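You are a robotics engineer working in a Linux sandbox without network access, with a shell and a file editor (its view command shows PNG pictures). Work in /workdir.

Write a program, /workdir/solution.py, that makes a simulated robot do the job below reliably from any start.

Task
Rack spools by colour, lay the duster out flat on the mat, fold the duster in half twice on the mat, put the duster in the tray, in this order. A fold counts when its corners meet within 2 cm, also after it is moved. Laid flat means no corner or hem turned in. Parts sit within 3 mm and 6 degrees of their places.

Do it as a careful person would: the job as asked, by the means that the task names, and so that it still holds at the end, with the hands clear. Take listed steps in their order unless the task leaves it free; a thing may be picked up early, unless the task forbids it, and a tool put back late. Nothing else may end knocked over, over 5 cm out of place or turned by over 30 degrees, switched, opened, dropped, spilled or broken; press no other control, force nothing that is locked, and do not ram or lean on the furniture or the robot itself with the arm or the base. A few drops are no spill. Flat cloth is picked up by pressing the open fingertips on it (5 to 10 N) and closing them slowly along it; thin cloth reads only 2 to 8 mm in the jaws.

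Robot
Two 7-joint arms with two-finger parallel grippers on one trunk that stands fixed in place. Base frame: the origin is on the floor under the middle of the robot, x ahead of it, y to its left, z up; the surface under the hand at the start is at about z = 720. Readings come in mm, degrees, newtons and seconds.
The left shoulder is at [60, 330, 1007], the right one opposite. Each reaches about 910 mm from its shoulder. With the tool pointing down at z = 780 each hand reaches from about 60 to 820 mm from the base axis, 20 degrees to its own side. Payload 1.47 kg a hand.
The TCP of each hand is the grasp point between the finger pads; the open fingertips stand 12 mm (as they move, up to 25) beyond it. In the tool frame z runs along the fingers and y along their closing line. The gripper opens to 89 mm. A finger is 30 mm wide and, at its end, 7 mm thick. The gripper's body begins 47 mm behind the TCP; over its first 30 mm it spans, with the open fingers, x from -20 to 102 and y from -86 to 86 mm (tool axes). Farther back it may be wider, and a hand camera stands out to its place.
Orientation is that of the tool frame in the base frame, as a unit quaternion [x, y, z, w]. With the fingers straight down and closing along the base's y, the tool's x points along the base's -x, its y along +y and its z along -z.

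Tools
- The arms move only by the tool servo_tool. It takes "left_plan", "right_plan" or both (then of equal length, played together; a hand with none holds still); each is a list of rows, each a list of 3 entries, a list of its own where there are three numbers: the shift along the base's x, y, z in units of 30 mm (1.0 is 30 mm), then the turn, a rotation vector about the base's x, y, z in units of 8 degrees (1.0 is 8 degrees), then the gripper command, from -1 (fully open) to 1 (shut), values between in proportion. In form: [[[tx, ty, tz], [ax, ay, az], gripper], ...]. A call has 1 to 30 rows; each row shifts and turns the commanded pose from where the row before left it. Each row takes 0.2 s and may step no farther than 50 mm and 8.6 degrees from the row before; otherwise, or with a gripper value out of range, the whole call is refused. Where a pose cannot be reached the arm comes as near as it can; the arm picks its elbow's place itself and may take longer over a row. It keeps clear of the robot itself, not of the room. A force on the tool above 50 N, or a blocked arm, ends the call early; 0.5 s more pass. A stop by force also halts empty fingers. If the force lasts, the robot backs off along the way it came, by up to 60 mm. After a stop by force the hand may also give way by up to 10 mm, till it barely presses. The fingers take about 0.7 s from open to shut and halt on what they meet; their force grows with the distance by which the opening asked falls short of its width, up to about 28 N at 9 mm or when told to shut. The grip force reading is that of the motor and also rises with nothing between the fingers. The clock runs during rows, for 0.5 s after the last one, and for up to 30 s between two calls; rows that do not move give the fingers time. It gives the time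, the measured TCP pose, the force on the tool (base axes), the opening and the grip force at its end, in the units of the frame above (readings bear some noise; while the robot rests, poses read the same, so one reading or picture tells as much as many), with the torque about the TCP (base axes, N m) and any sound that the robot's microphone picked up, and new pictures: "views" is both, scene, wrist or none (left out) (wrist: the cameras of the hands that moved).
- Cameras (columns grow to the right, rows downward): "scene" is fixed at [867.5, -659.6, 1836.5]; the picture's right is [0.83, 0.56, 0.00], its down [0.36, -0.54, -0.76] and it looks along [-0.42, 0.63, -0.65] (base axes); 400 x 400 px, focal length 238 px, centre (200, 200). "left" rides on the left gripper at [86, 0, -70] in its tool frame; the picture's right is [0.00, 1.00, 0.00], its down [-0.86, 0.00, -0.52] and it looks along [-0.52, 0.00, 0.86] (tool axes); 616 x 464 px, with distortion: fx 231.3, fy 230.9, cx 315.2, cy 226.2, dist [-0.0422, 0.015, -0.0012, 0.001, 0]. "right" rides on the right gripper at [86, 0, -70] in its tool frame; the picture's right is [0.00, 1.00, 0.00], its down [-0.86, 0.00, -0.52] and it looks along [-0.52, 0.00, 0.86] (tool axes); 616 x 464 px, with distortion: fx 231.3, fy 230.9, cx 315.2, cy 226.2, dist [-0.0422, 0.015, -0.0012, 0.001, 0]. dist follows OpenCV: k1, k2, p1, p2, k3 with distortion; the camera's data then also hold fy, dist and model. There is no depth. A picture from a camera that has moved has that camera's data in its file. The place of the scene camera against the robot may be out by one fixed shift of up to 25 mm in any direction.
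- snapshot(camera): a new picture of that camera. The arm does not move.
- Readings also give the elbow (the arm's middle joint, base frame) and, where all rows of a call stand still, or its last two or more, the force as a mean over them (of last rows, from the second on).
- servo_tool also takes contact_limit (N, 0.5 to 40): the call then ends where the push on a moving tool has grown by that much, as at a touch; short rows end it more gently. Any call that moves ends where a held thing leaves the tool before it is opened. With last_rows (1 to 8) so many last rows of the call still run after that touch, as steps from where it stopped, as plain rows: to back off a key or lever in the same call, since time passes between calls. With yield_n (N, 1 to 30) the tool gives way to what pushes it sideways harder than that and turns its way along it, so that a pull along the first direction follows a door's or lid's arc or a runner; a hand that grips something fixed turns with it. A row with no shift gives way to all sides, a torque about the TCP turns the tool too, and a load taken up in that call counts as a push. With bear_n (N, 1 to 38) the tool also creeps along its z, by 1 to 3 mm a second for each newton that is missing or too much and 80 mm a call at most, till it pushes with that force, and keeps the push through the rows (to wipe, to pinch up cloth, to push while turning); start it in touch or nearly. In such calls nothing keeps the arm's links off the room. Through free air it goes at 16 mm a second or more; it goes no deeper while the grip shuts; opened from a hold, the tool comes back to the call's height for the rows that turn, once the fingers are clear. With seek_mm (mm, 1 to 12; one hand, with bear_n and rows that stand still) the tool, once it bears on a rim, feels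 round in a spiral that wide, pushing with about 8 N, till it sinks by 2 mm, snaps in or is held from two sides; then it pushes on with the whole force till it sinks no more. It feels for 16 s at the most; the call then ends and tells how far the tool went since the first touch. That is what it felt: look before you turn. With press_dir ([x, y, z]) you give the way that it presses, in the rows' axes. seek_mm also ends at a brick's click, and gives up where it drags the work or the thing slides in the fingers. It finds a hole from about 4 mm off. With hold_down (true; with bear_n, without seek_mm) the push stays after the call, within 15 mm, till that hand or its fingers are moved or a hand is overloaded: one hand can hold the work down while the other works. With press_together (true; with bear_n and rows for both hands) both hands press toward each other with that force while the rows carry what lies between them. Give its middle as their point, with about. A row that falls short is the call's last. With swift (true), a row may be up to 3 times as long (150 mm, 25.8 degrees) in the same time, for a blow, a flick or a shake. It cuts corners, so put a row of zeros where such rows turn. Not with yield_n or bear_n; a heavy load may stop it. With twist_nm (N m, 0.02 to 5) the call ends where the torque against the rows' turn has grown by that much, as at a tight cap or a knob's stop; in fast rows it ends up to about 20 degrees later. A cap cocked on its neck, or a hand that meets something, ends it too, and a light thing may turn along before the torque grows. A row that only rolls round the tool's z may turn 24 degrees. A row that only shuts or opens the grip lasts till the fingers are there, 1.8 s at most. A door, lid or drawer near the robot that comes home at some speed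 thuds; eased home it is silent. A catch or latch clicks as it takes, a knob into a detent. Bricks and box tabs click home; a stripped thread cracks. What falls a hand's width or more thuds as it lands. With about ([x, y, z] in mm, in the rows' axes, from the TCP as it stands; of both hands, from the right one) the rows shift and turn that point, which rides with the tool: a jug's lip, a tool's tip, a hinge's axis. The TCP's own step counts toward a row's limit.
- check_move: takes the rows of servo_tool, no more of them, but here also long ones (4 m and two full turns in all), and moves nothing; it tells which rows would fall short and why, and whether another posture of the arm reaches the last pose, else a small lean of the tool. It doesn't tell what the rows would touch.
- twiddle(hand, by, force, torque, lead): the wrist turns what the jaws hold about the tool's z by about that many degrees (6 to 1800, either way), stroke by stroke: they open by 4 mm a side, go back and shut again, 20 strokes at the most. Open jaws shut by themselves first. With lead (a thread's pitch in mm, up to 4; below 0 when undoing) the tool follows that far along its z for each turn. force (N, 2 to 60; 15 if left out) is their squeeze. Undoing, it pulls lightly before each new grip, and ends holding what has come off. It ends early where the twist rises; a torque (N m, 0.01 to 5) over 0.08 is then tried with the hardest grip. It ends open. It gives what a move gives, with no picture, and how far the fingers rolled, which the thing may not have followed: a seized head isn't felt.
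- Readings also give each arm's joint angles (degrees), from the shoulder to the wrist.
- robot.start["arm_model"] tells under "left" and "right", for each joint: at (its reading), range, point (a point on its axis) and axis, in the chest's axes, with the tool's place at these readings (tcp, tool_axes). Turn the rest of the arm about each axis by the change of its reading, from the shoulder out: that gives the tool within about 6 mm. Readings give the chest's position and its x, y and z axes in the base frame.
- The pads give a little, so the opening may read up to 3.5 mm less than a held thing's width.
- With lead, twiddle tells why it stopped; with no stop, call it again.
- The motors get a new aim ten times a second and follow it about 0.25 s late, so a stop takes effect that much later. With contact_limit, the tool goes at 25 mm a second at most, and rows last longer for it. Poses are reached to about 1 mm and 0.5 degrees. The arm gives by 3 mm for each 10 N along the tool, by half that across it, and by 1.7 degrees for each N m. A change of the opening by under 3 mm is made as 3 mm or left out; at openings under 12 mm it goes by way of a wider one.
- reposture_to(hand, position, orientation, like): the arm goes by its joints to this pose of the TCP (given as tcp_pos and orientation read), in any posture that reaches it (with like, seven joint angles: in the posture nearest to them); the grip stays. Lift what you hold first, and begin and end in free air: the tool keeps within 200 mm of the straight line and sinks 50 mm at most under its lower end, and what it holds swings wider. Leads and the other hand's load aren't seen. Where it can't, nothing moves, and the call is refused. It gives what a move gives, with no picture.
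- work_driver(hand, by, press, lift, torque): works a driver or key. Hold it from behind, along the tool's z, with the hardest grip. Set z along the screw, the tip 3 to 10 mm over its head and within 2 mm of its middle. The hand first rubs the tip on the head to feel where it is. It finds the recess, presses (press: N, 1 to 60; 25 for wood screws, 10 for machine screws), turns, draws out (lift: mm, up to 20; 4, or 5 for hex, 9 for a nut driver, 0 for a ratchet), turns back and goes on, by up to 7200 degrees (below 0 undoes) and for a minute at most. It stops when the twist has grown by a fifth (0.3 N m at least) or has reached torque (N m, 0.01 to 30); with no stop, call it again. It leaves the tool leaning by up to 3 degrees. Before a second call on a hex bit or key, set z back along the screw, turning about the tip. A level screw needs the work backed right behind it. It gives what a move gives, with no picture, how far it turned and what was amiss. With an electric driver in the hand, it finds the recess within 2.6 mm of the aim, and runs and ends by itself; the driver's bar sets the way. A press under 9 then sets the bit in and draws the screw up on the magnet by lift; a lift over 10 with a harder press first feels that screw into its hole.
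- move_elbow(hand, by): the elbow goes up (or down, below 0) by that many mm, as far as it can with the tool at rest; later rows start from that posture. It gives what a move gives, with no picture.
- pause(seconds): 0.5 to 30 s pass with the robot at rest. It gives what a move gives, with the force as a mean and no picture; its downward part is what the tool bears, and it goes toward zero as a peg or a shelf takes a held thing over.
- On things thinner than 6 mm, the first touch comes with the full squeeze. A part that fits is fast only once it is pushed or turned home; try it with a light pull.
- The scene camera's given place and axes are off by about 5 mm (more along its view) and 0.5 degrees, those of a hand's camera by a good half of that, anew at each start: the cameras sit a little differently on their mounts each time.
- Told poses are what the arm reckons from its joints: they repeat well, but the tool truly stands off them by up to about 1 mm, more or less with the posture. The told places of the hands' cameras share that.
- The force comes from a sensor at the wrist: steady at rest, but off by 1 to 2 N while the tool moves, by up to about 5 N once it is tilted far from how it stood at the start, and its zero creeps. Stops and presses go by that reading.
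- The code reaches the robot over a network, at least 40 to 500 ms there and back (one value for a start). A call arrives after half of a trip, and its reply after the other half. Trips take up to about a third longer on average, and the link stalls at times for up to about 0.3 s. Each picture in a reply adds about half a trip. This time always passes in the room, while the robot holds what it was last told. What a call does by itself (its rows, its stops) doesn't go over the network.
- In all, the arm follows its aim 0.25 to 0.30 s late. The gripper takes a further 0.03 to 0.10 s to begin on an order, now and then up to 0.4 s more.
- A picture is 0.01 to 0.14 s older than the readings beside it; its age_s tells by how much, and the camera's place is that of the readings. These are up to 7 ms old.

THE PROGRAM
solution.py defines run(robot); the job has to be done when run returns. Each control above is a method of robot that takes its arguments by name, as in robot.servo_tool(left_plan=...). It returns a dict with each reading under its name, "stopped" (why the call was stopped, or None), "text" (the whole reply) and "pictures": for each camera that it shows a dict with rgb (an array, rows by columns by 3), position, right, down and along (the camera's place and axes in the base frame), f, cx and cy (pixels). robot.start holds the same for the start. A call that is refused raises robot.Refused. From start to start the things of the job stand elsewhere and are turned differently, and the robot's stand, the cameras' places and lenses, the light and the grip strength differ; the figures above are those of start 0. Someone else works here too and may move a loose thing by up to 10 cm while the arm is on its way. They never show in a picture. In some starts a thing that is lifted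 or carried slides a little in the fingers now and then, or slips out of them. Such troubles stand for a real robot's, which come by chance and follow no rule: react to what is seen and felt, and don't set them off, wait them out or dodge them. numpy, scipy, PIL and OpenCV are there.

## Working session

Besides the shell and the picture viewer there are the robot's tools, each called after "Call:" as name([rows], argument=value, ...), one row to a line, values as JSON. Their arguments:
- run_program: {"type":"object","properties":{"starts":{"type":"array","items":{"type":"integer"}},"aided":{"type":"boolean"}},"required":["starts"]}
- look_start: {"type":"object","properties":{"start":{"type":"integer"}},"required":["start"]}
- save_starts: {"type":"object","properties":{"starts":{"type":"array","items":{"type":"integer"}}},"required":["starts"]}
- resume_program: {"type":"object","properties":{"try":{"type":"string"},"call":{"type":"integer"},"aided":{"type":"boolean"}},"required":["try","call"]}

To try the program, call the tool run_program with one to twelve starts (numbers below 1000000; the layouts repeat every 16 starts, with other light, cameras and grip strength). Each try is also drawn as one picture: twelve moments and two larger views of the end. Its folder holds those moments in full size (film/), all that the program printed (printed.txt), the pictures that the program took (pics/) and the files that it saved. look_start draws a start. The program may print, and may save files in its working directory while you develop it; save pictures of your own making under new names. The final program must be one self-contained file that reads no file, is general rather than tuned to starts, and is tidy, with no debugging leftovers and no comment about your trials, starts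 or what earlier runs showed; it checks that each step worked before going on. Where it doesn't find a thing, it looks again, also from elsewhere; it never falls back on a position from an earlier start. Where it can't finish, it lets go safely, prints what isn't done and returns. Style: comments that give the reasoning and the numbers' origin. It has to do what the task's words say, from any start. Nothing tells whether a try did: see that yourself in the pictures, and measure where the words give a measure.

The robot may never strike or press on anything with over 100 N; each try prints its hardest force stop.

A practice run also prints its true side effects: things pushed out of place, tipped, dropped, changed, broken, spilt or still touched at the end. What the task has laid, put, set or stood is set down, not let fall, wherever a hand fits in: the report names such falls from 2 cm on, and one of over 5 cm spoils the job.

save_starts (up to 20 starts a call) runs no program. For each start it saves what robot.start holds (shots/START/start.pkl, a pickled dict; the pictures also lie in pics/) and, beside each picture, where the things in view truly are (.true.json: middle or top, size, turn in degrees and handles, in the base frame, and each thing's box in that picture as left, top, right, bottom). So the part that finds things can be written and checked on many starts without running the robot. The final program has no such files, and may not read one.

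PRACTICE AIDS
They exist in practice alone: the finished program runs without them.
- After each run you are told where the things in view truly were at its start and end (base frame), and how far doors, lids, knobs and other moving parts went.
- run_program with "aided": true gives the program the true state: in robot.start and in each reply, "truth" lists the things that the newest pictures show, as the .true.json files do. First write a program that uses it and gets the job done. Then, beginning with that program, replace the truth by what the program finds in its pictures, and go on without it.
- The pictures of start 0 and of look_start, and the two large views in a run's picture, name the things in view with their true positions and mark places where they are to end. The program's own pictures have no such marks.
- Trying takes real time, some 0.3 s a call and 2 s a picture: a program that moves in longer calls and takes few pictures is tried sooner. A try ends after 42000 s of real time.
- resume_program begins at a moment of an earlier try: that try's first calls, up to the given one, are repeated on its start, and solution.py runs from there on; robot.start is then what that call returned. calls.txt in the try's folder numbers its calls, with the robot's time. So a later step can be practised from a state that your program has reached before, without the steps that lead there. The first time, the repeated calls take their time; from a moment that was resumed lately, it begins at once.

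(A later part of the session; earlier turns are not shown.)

View /workdir/dev/v/m0.png

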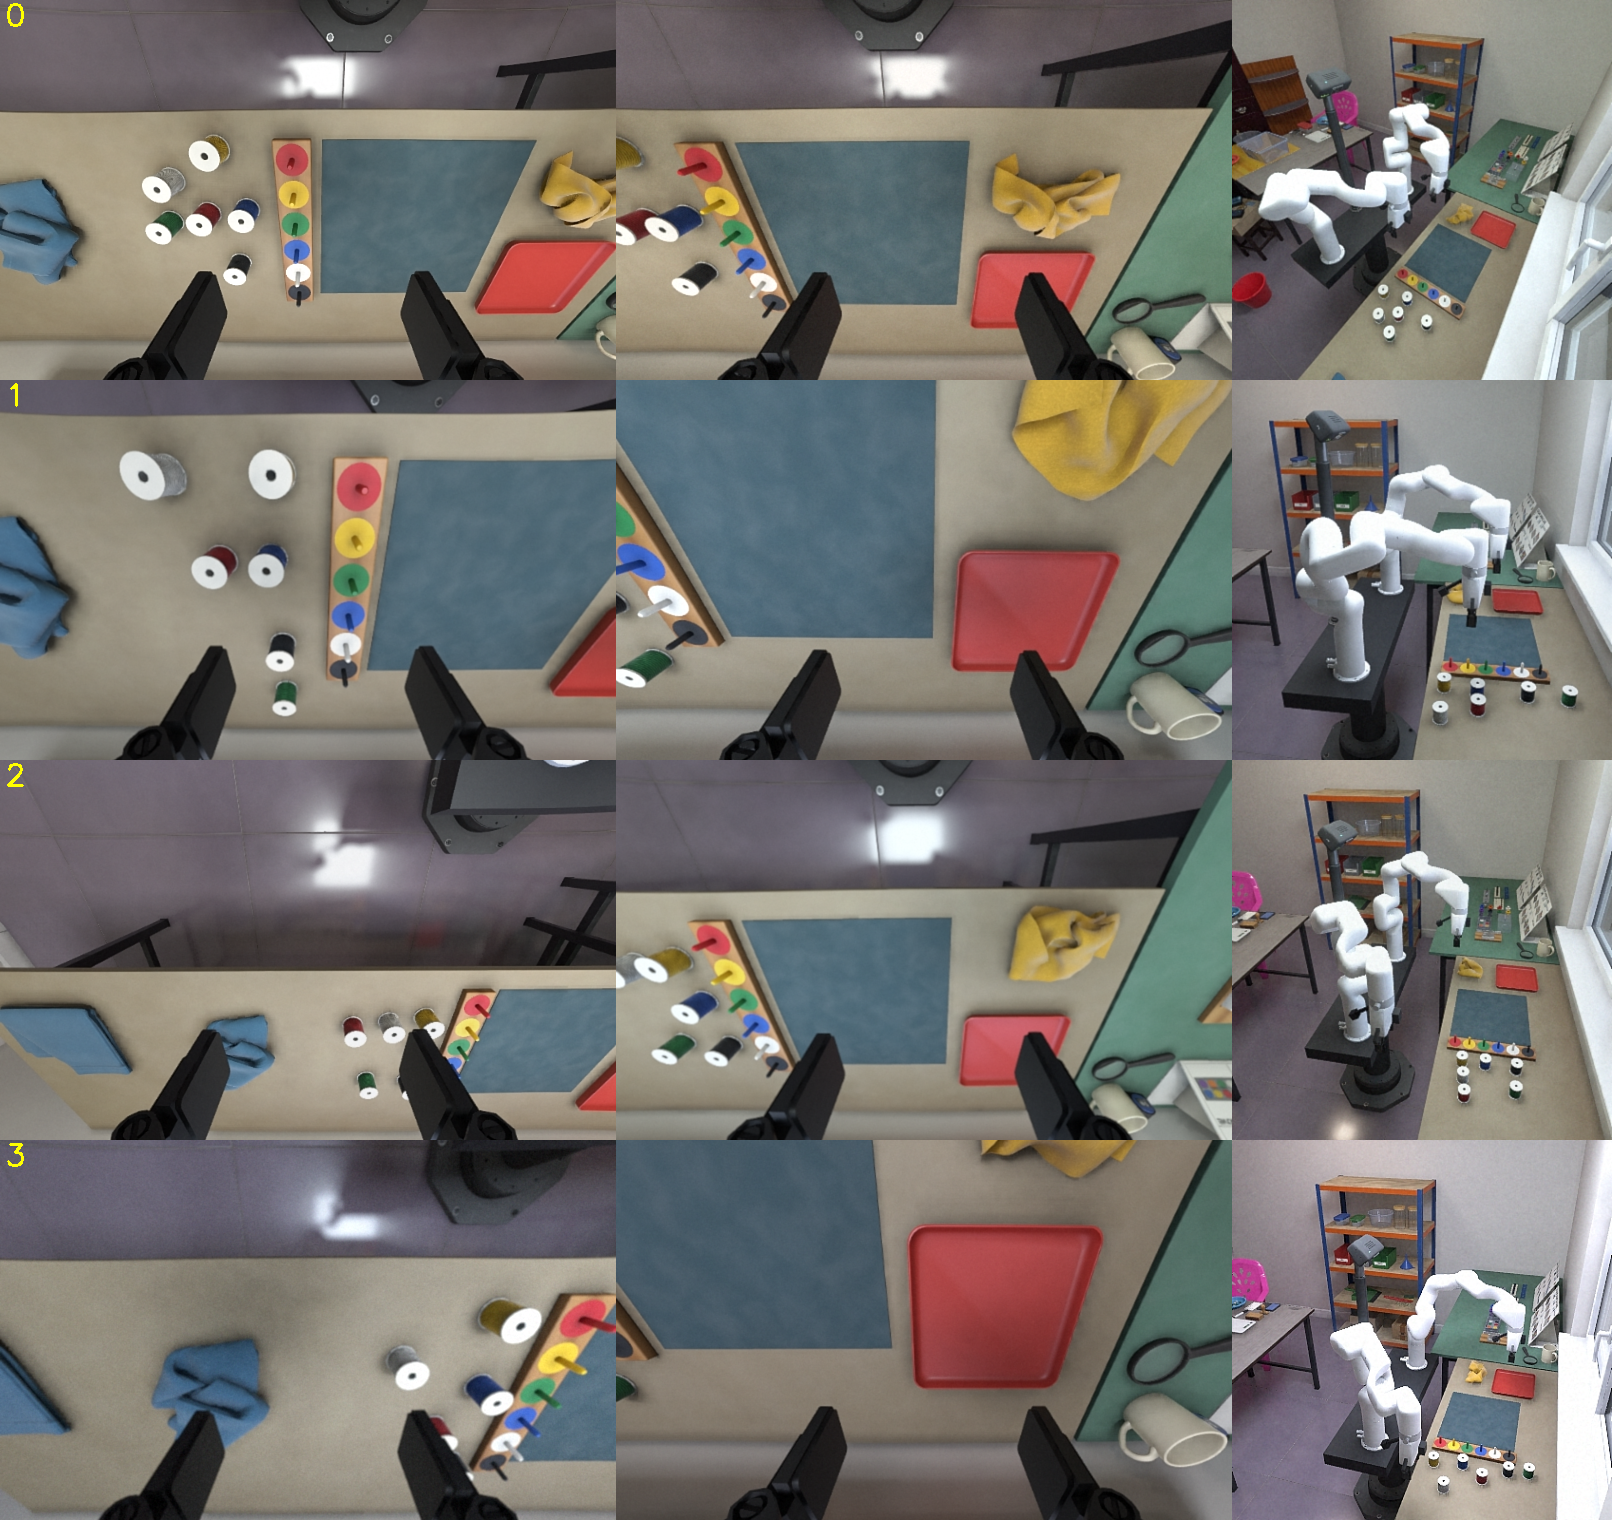

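View /workdir/dev/v/m1.png

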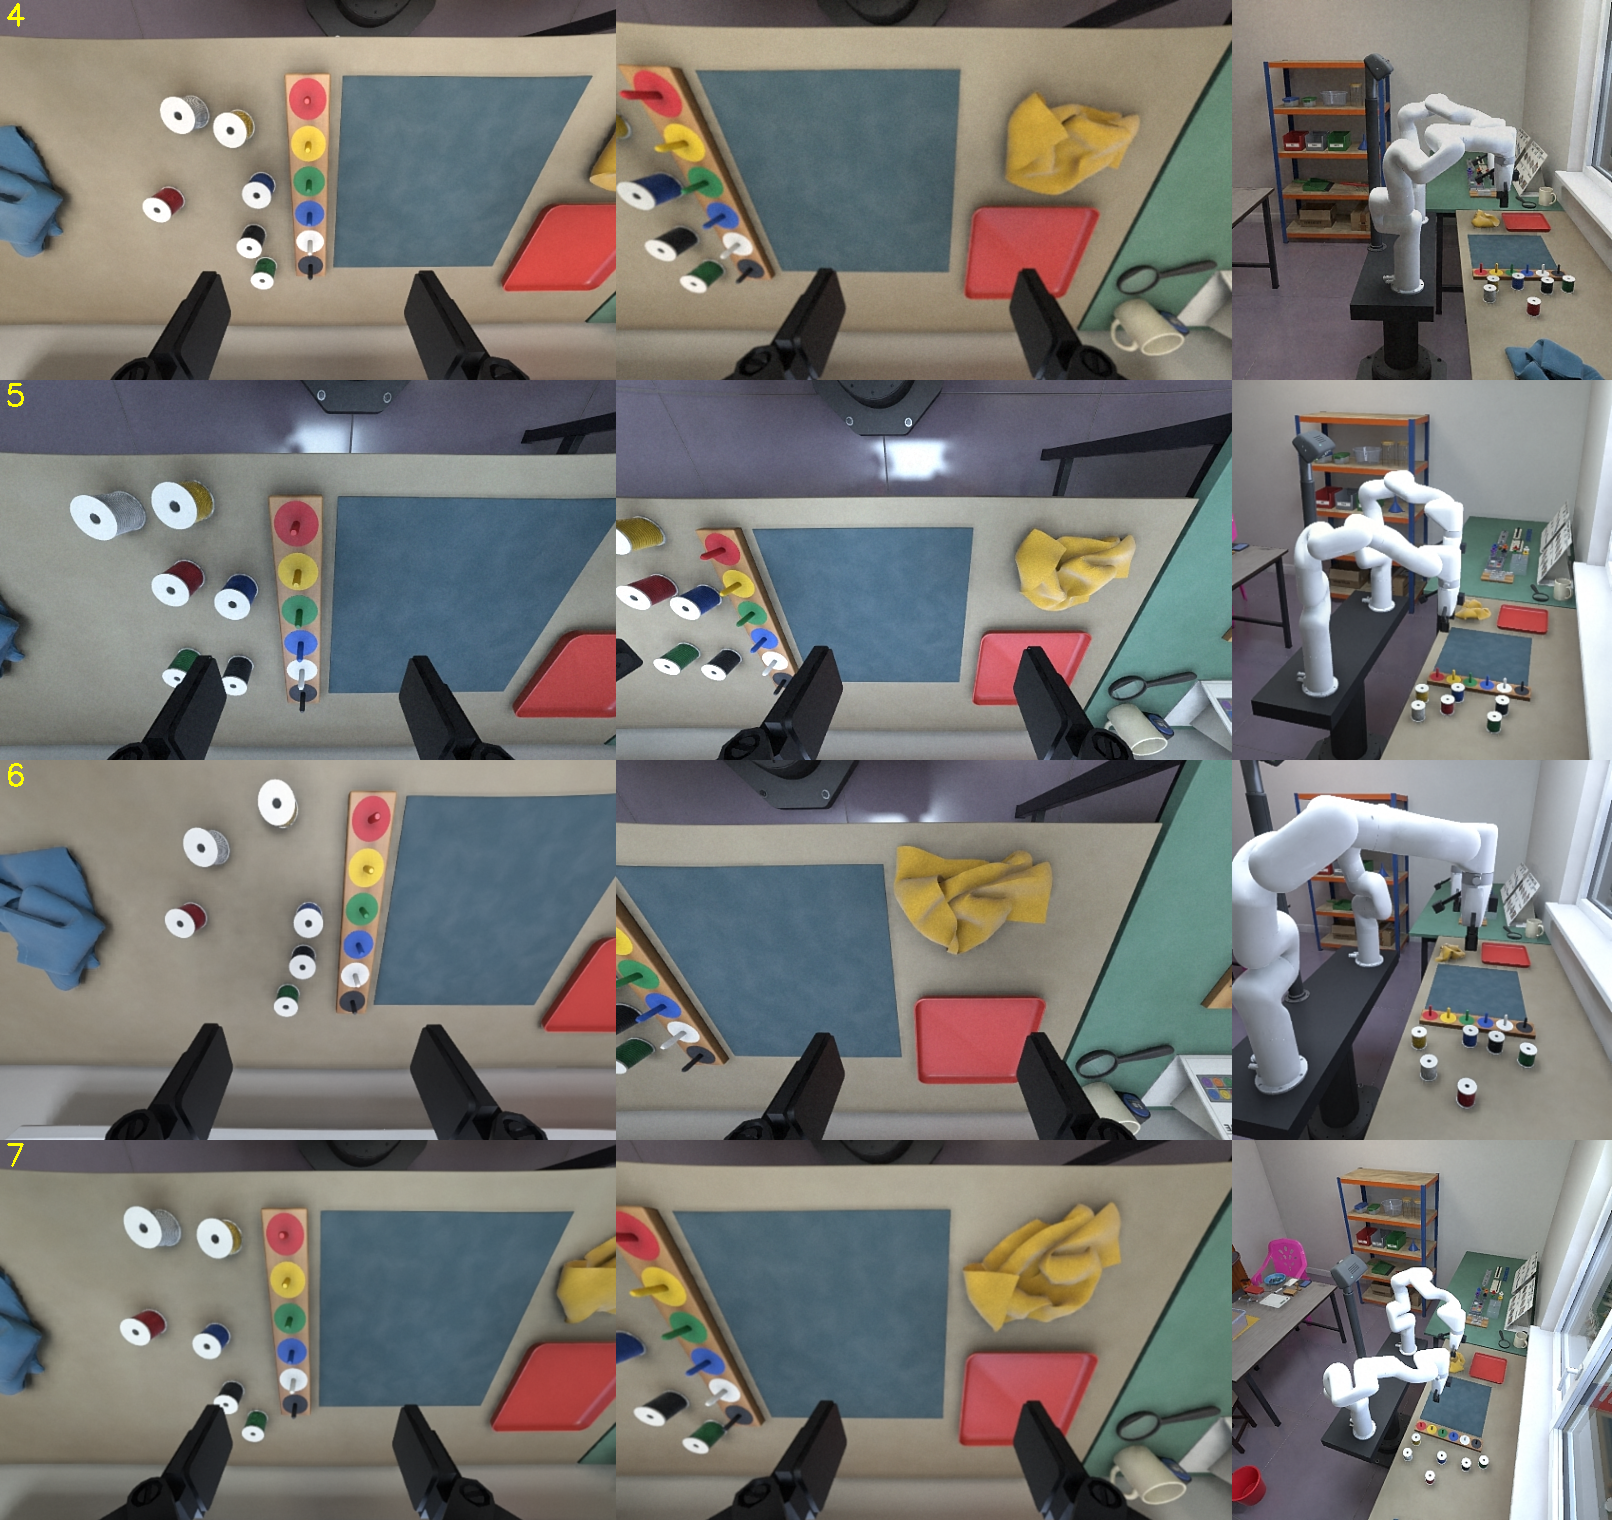

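View /workdir/dev/v/m2.png

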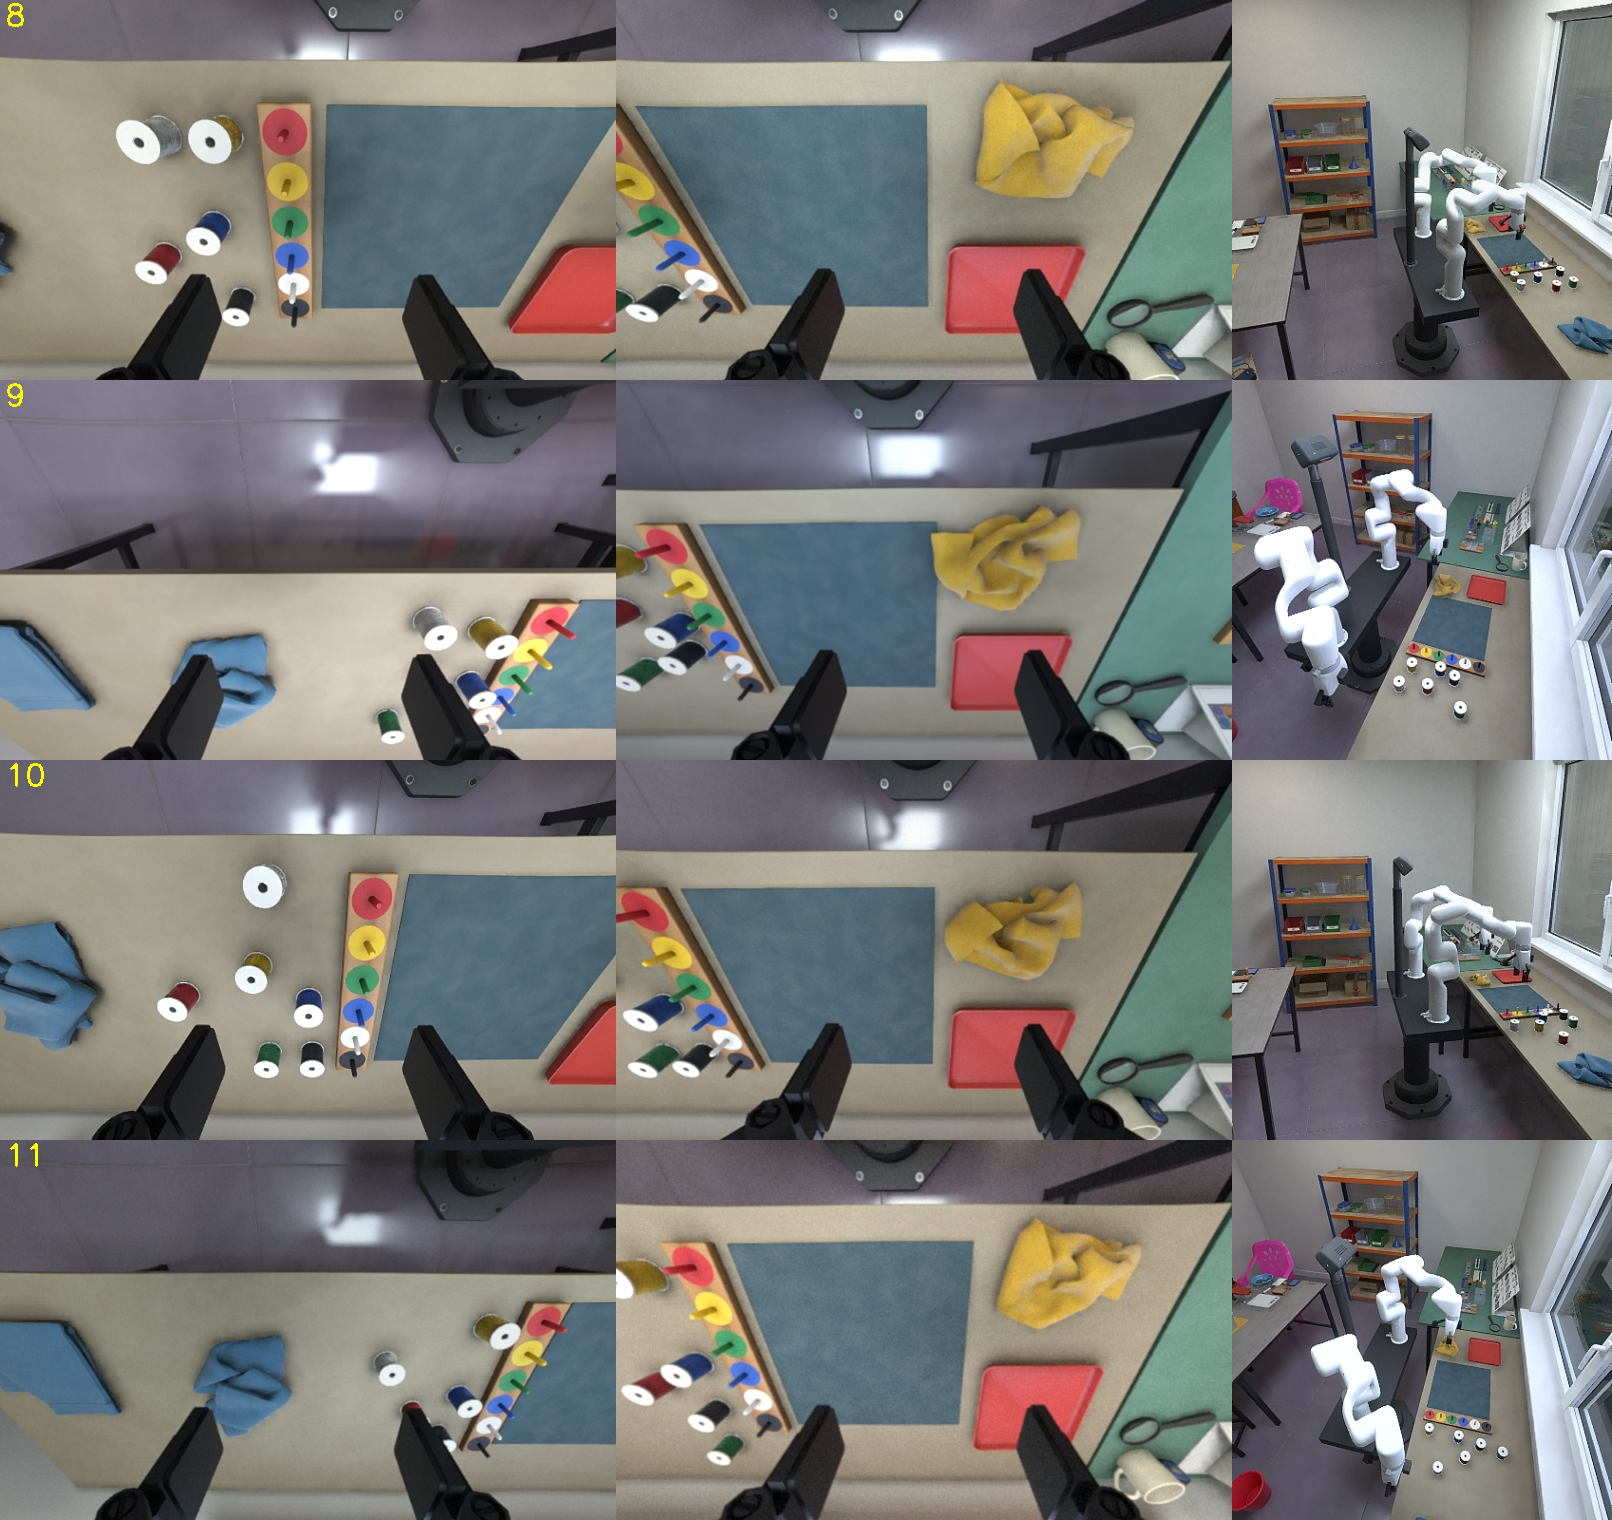

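View /workdir/dev/v/m3.png

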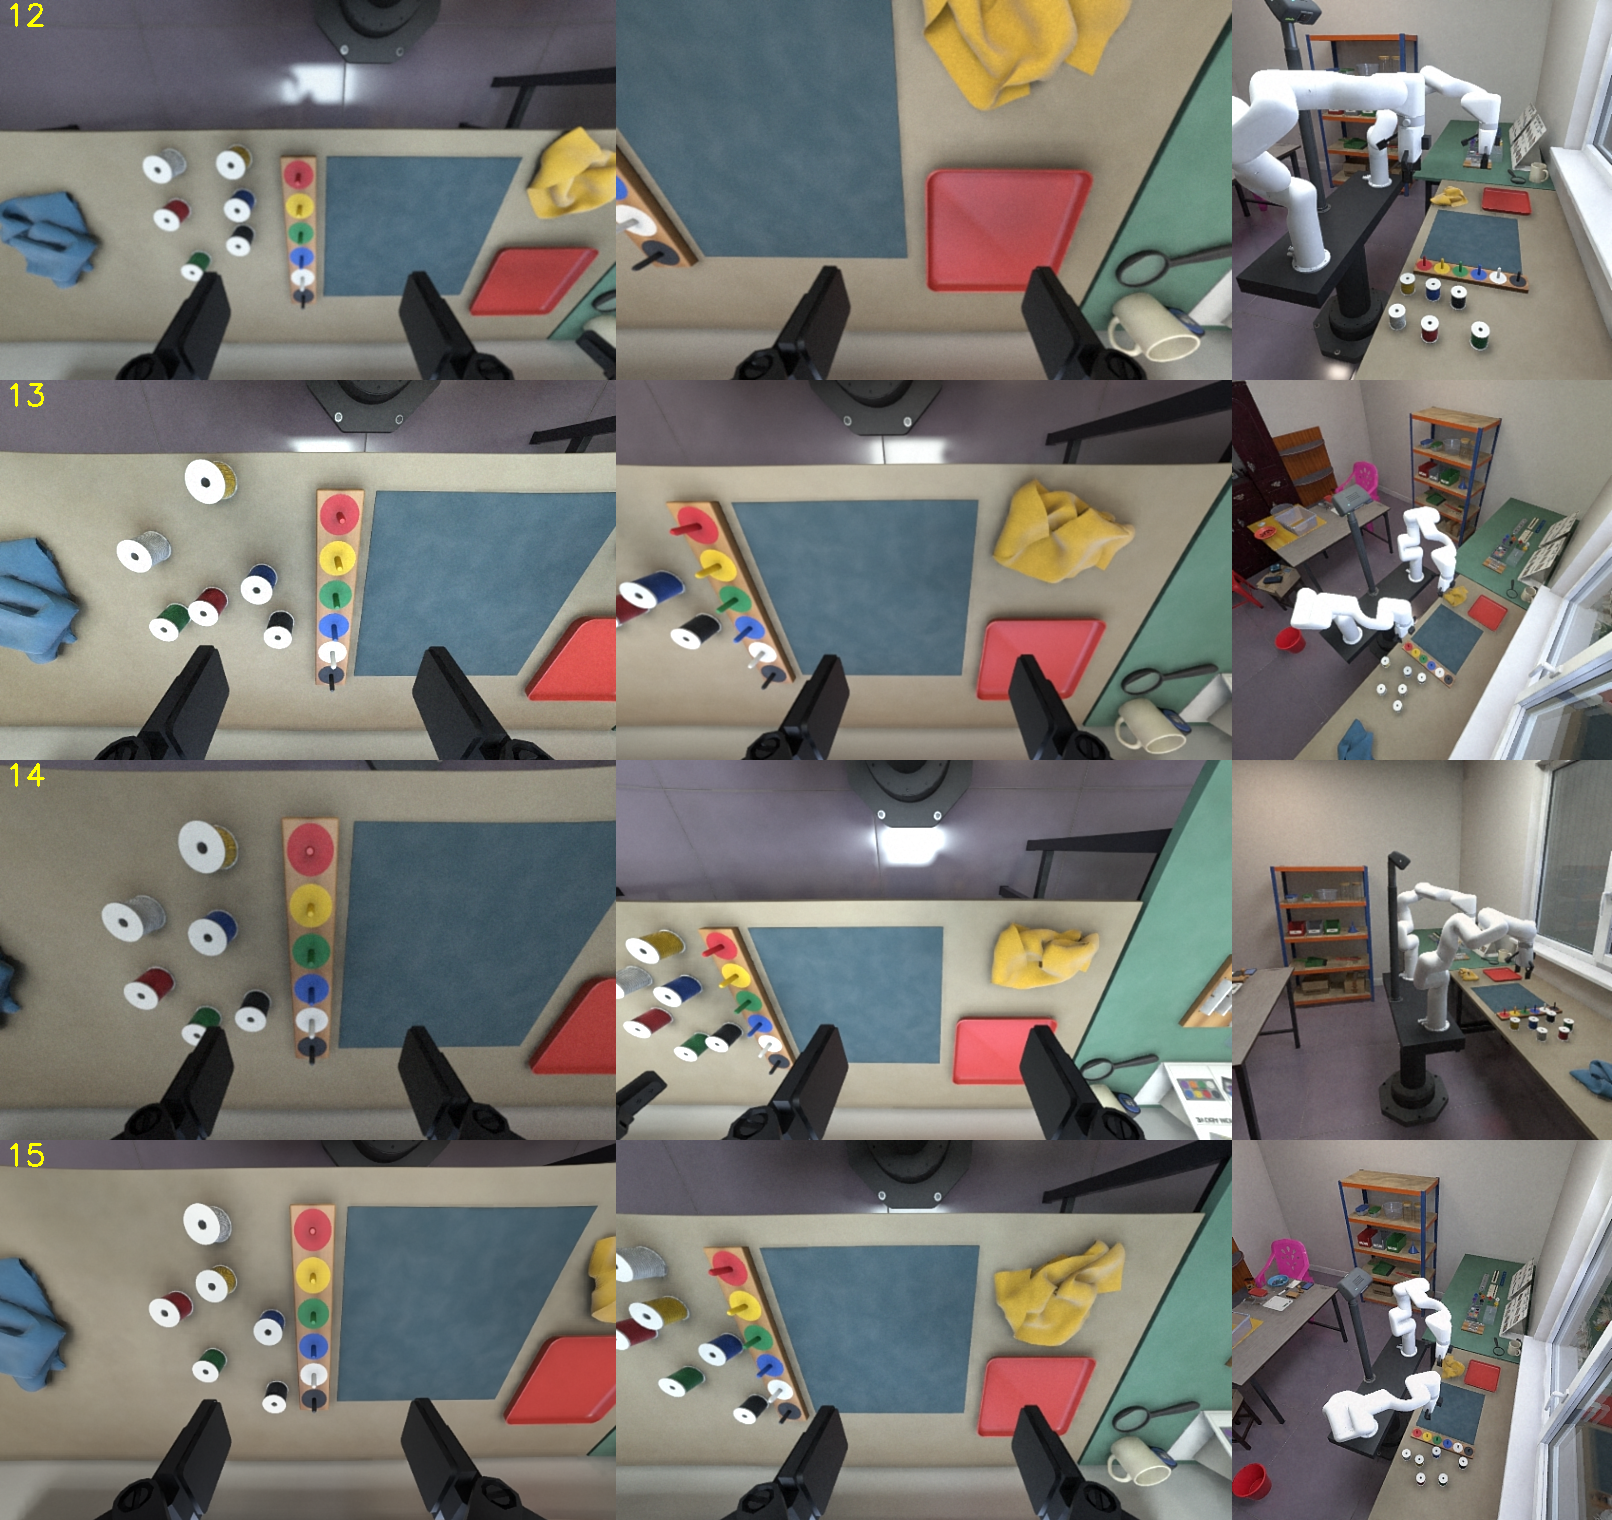

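```bash
cd /workdir; python3 -c "
import pickle,json
for s in range(16):
    d=pickle.load(open(f'shots/{s}/start.pkl','rb'))
    print('==',s,d['left_tcp_pos'],d['right_tcp_pos'],d['chest position'],d['pictures']['left']['f'],d['pictures']['right']['f'])
    seen={}
    for c in ['scene','right','left']:
        for t in json.load(open(f'shots/{s}/pics/000_{c}.true.json'))['things']:
            t.pop('box',None); seen[json.dumps(t)]=t
    print('  spools',[ (t['centre'][:2]) for t in seen.values() if t['name']=='spool'], {(tuple(t['size']),t['centre'][2]) for t in seen.values() if t['name']=='spool'})
    for t in seen.values():
        if t['name']=='spool': continue
        t.pop('corners',None);t.pop('tilt',None)
        print('  ',*[str(v).replace('.0','') for v in t.values()])
"
```

```text
== 0 [439.0, 146.6, 1015.7] [431.7, -167.2, 1053.8] [-0.1, -0.0, 1007.2] 231.3 231.3
  spools [[555.0, -374.0], [434.0, -334.0], [573.0, -455.0], [548.0, -297.0], [487.0, -427.0], [679.0, -333.0]] {((45.0, 45.0, 52.0), 746.0)}
   duster [516, 349, 737] 771 [[547, 467, 721], [516, 372, 720], [438, 277, 721], [550, 338, 721]] 0.26
   mat [600, 25, 723] [360, 360] -90
   duster tray [730, 350, 724] [211, 211] -90
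   spool rack [605, -205, 749] [64, 375, 58] -90 [720, 778]
== 1 [561.3, 147.3, 969.4] [464.4, -304.6, 979.6] [-0.0, 0.2, 1007.1] 231.3 231.3
  spools [[497.0, -447.0], [385.0, -355.0], [783.0, -370.0], [495.0, -372.0], [385.0, -494.0], [656.0, -367.0]] {((45.0, 45.0, 52.0), 746.0)}
   duster [410, 348, 737] 773 [[468, 441, 721], [402, 365, 721], [420, 306, 767], [471, 401, 721]] 0.31
   mat [550, -25, 723] [360, 360] -90
   duster tray [680, 300, 724] [211, 211] -90
   spool rack [555, -255, 749] [64, 375, 58] -90 [720, 778]
   tray [680, 300, 731] [225, 225, 22] -90 [720, 742]
== 2 [457.5, 69.3, 1042.1] [300.8, -650.1, 1065.5] [0.0, -0.0, 1007.2] 231.3 231.3
  spools [[562.0, -565.0], [540.0, -404.0], [751.0, -514.0], [634.0, -402.0], [551.0, -484.0], [758.0, -404.0]] {((45.0, 45.0, 52.0), 746.0)}
   duster [507, 302, 739] 790 [[547, 394, 721], [494, 308, 721], [549, 285, 727], [549, 359, 721]] 0.28
   mat [650, -75, 723] [360, 360] -90
   duster tray [780, 250, 724] [211, 211] -90
== 3 [606.6, 215.9, 967.2] [330.0, -626.1, 969.8] [-0.1, 0.0, 1006.9] 231.3 231.3
  spools [[563.0, -403.0], [347.0, -368.0], [748.0, -323.0], [472.0, -347.0], [420.0, -489.0], [665.0, -339.0]] {((45.0, 45.0, 52.0), 746.0)}
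   duster [406, 361, 737] 772 [[440, 469, 721], [406, 383, 720], [395, 326, 755], [460, 416, 721]] 0.24
   mat [500, -25, 723] [360, 360] -90
   duster tray [630, 300, 724] [211, 211] -90
   tray [630, 300, 731] [225, 225, 22] -90 [720, 742]
   blue shorts [504, -798, 740] 780 [[566, -874, 751], [466, -805, 721], [569, -786, 722], [542, -893, 730]] 0.25 [614, -854, 723]
== 4 [433.0, 163.2, 1018.4] [420.3, -193.5, 1045.2] [0.1, 0.1, 1007.1] 231.3 231.3
  spools [[510.0, -461.0], [386.0, -313.0], [672.0, -303.0], [484.0, -289.0], [366.0, -381.0], [589.0, -316.0]] {((45.0, 45.0, 52.0), 746.0)}
   duster [408, 374, 735] 771 [[455, 475, 721], [380, 384, 721], [398, 354, 762], [457, 437, 721]] 0.29
   mat [500, 25, 723] [360, 360] -90
   duster tray [630, 350, 724] [211, 211] -90
   spool rack [505, -205, 749] [64, 375, 58] -90 [720, 778]
   tray [630, 350, 731] [225, 225, 22] -90 [720, 742]
== 5 [423.8, 186.1, 1031.9] [477.7, -133.7, 961.0] [-0.0, 0.0, 1007.0] 231.3 231.3
  spools [[522.0, -315.0], [424.0, -279.0], [685.0, -358.0], [543.0, -240.0], [435.0, -370.0], [701.0, -268.0]] {((45.0, 45.0, 52.0), 746.0)}
   duster [481, 428, 734] 768 [[506, 545, 721], [475, 458, 720], [448, 404, 741], [557, 490, 721]] 0.31
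   mat [600, 75, 723] [360, 360] -90
   duster tray [730, 400, 724] [211, 211] -90
   spool rack [605, -155, 749] [64, 375, 58] -90 [720, 778]
== 6 [439.3, 466.3, 989.5] [515.8, -78.1, 1064.7] [0.0, 0.0, 1006.9] 231.3 231.3
  spools [[538.0, -297.0], [386.0, -131.0], [701.0, -138.0], [538.0, -93.0], [434.0, -238.0], [615.0, -104.0]] {((45.0, 45.0, 52.0), 746.0)}
   duster [411, 517, 736] 783 [[448, 635, 721], [405, 545, 721], [372, 500, 722], [468, 520, 721]] 0.27
   mat [550, 225, 723] [360, 360] -90
   duster tray [680, 550, 724] [211, 211] -90
   spool rack [555, -5, 749] [64, 375, 58] -90 [720, 778]
   tray [680, 550, 731] [225, 225, 22] -90 [720, 742]
== 7 [426.1, 179.0, 1000.1] [432.4, -164.6, 1033.8] [-0.1, -0.1, 1007.0] 231.3 231.3
  spools [[483.0, -452.0], [353.0, -293.0], [713.0, -294.0], [509.0, -341.0], [339.0, -384.0], [633.0, -335.0]] {((45.0, 45.0, 52.0), 746.0)}
   duster [392, 336, 736] 771 [[381, 451, 721], [368, 342, 721], [392, 291, 771], [406, 389, 721]] 0.31
   mat [500, 25, 723] [360, 360] -90
   duster tray [630, 350, 724] [211, 211] -90
   spool rack [505, -205, 749] [64, 375, 58] -90 [720, 778]
   tray [630, 350, 731] [225, 225, 22] -90 [720, 742]
== 8 [491.9, 209.0, 965.5] [488.4, -170.3, 967.7] [0.1, -0.1, 1007.0] 231.3 231.3
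  spools [[644.0, -417.0], [454.0, -283.0], [756.0, -411.0], [586.0, -322.0], [454.0, -362.0], [745.0, -305.0]] {((45.0, 45.0, 52.0), 746.0)}
   duster [458, 367, 737] 781 [[512, 455, 721], [474, 385, 721], [469, 346, 742], [512, 395, 721]] 0.29
   mat [600, 25, 723] [360, 360] -90
   duster tray [730, 350, 724] [211, 211] -90
   spool rack [605, -205, 749] [64, 375, 58] -90 [720, 778]
   tray [730, 350, 731] [225, 225, 22] -90 [720, 742]
== 9 [439.2, 145.0, 1004.0] [327.0, -628.7, 965.7] [0.0, -0.1, 1007.0] 231.3 231.3
  spools [[570.0, -417.0], [474.0, -346.0], [717.0, -467.0], [600.0, -326.0], [454.0, -445.0], [667.0, -346.0]] {((45.0, 45.0, 52.0), 746.0)}
   duster [468, 258, 735] 771 [[476, 380, 721], [443, 270, 721], [436, 210, 731], [517, 299, 721]] 0.33
   mat [600, -25, 723] [360, 360] -90
   duster tray [730, 300, 724] [211, 211] -90
   blue shorts [604, -798, 740] 780 [[666, -874, 751], [566, -805, 721], [669, -786, 722], [642, -893, 730]] 0.25 [714, -854, 723]
   tray [730, 300, 731] [225, 225, 22] -90 [720, 742]
== 10 [460.1, 52.3, 988.2] [473.4, -431.4, 993.3] [-0.1, 0.1, 1007.1] 231.3 231.3
  spools [[609.0, -655.0], [555.0, -522.0], [749.0, -522.0], [621.0, -441.0], [431.0, -492.0], [746.0, -436.0]] {((45.0, 45.0, 52.0), 746.0)}
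   duster [477, 170, 737] 773 [[490, 282, 721], [451, 180, 721], [462, 145, 766], [538, 214, 721]] 0.27
   mat [600, -125, 723] [360, 360] -90
   duster tray [730, 200, 724] [211, 211] -90
   spool rack [605, -355, 749] [64, 375, 58] -90 [720, 778]
   tray [730, 200, 731] [225, 225, 22] -90 [720, 742]
== 11 [440.2, 143.2, 1025.0] [350.9, -605.0, 1047.3] [-0.1, 0.1, 1007.0] 231.3 231.3
  spools [[610.0, -389.0], [414.0, -291.0], [787.0, -328.0], [569.0, -296.0], [489.0, -465.0], [681.0, -312.0]] {((45.0, 45.0, 52.0), 746.0)}
   duster [410, 350, 736] 783 [[454, 450, 721], [416, 365, 721], [423, 323, 723], [474, 393, 722]] 0.3
   mat [550, 25, 723] [360, 360] -90
   duster tray [680, 350, 724] [211, 211] -90
   blue shorts [554, -748, 740] 780 [[616, -824, 751], [516, -755, 721], [619, -736, 722], [592, -843, 730]] 0.25 [664, -804, 723]
   tray [680, 350, 731] [225, 225, 22] -90 [720, 742]
== 12 [610.7, 197.9, 962.5] [403.9, -226.6, 1069.9] [-0.0, -0.1, 1006.9] 231.3 231.3
  spools [[524.0, -502.0], [422.0, -362.0], [653.0, -490.0], [504.0, -366.0], [428.0, -486.0], [584.0, -378.0]] {((45.0, 45.0, 52.0), 746.0)}
   duster [454, 280, 735] 767 [[513, 380, 721], [459, 303, 721], [409, 265, 746], [532, 311, 721]] 0.3
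   mat [600, -25, 723] [360, 360] -90
   duster tray [730, 300, 724] [211, 211] -90
   tray [730, 300, 731] [225, 225, 22] -90 [720, 742]
   spool rack [605, -255, 749] [64, 375, 58] -90 [720, 778]
== 13 [424.0, 185.5, 1007.0] [424.4, -183.7, 1008.0] [-0.0, 0.1, 1007.0] 231.3 231.3
  spools [[540.0, -363.0], [358.0, -316.0], [572.0, -438.0], [498.0, -274.0], [447.0, -437.0], [586.0, -250.0]] {((45.0, 45.0, 52.0), 746.0)}
   duster [414, 389, 736] 772 [[478, 479, 721], [427, 399, 721], [417, 363, 734], [473, 433, 721]] 0.29
   mat [550, 75, 723] [360, 360] -90
   duster tray [680, 400, 724] [211, 211] -90
   spool rack [555, -155, 749] [64, 375, 58] -90 [720, 778]
   tray [680, 400, 731] [225, 225, 22] -90 [720, 742]
== 14 [381.7, 86.0, 1060.9] [536.2, -299.9, 967.7] [-0.0, -0.1, 1007.0] 231.3 231.3
  spools [[627.0, -548.0], [446.0, -415.0], [702.0, -487.0], [541.0, -431.0], [522.0, -529.0], [669.0, -396.0]] {((45.0, 45.0, 52.0), 746.0)}
   duster [467, 296, 738] 781 [[511, 394, 721], [449, 295, 721], [495, 272, 721], [494, 350, 722]] 0.27
   mat [600, -75, 723] [360, 360] -90
   duster tray [730, 250, 724] [211, 211] -90
   spool rack [605, -305, 749] [64, 375, 58] -90 [720, 778]
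== 15 [383.6, 74.3, 1065.2] [427.1, -252.8, 1047.1] [0.1, 0.0, 1006.9] 231.3 231.3
  spools [[458.0, -488.0], [419.0, -404.0], [568.0, -450.0], [492.0, -329.0], [341.0, -398.0], [645.0, -333.0]] {((45.0, 45.0, 52.0), 746.0)}
   duster [389, 299, 732] 763 [[390, 417, 721], [367, 319, 721], [354, 245, 726], [460, 329, 721]] 0.36
   mat [500, -25, 723] [360, 360] -90
   duster tray [630, 300, 724] [211, 211] -90
   spool rack [505, -255, 749] [64, 375, 58] -90 [720, 778]
```

```bash
cd /workdir; python3 -c "
import pickle,cv2,json,numpy as np
tiles=[]
for s in [0,2,4,5,6,7,8,9,10,11,13,14]:
    d=pickle.load(open(f'shots/{s}/start.pkl','rb'))
    p=d['pictures']['left']
    t=[t for t in json.load(open(f'shots/{s}/pics/000_left.true.json'))['things'] if t['name']=='duster'][0]
    b=t['box']; cx=(b[0]+b[2])//2; cy=(b[1]+b[3])//2
    M=np.array([[2.5,0,250-2.5*cx],[0,2.5,200-2.5*cy]])
    im=cv2.warpAffine(p['rgb'],M,(500,400),flags=cv2.INTER_CUBIC)
    R=np.array([p['right'],p['down'],p['along']])
    for i,c in enumerate(t['own_corners']):
        q=R@(np.array(c)-p['position'])
        uv,_=cv2.projectPoints(q[None],np.zeros(3),np.zeros(3),np.array([[p['f'],0,p['cx']],[0,p['fy'],p['cy']],[0,0,1]]),p['dist'])
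        u=M@np.r_[uv.ravel(),1]
        cv2.circle(im,(int(u[0]),int(u[1])),4,(255,0,0),1); cv2.putText(im,str(i),(int(u[0])+5,int(u[1])),0,.5,(255,0,0),1)
    cv2.putText(im,str(s),(5,25),0,1,(255,255,0),2)
    tiles.append(im)
cv2.imwrite('dev/v/d.png',np.vstack([np.hstack(tiles[i:i+3]) for i in range(0,12,3)])[:,:,::-1])
d=pickle.load(open('shots/14/start.pkl','rb'))
cv2.imwrite('dev/v/r.png',cv2.resize(d['pictures']['right']['rgb'][40:330,80:380],None,fx=4,fy=4,interpolation=cv2.INTER_CUBIC)[:,:,::-1])
"
```

```text
(no output)
```

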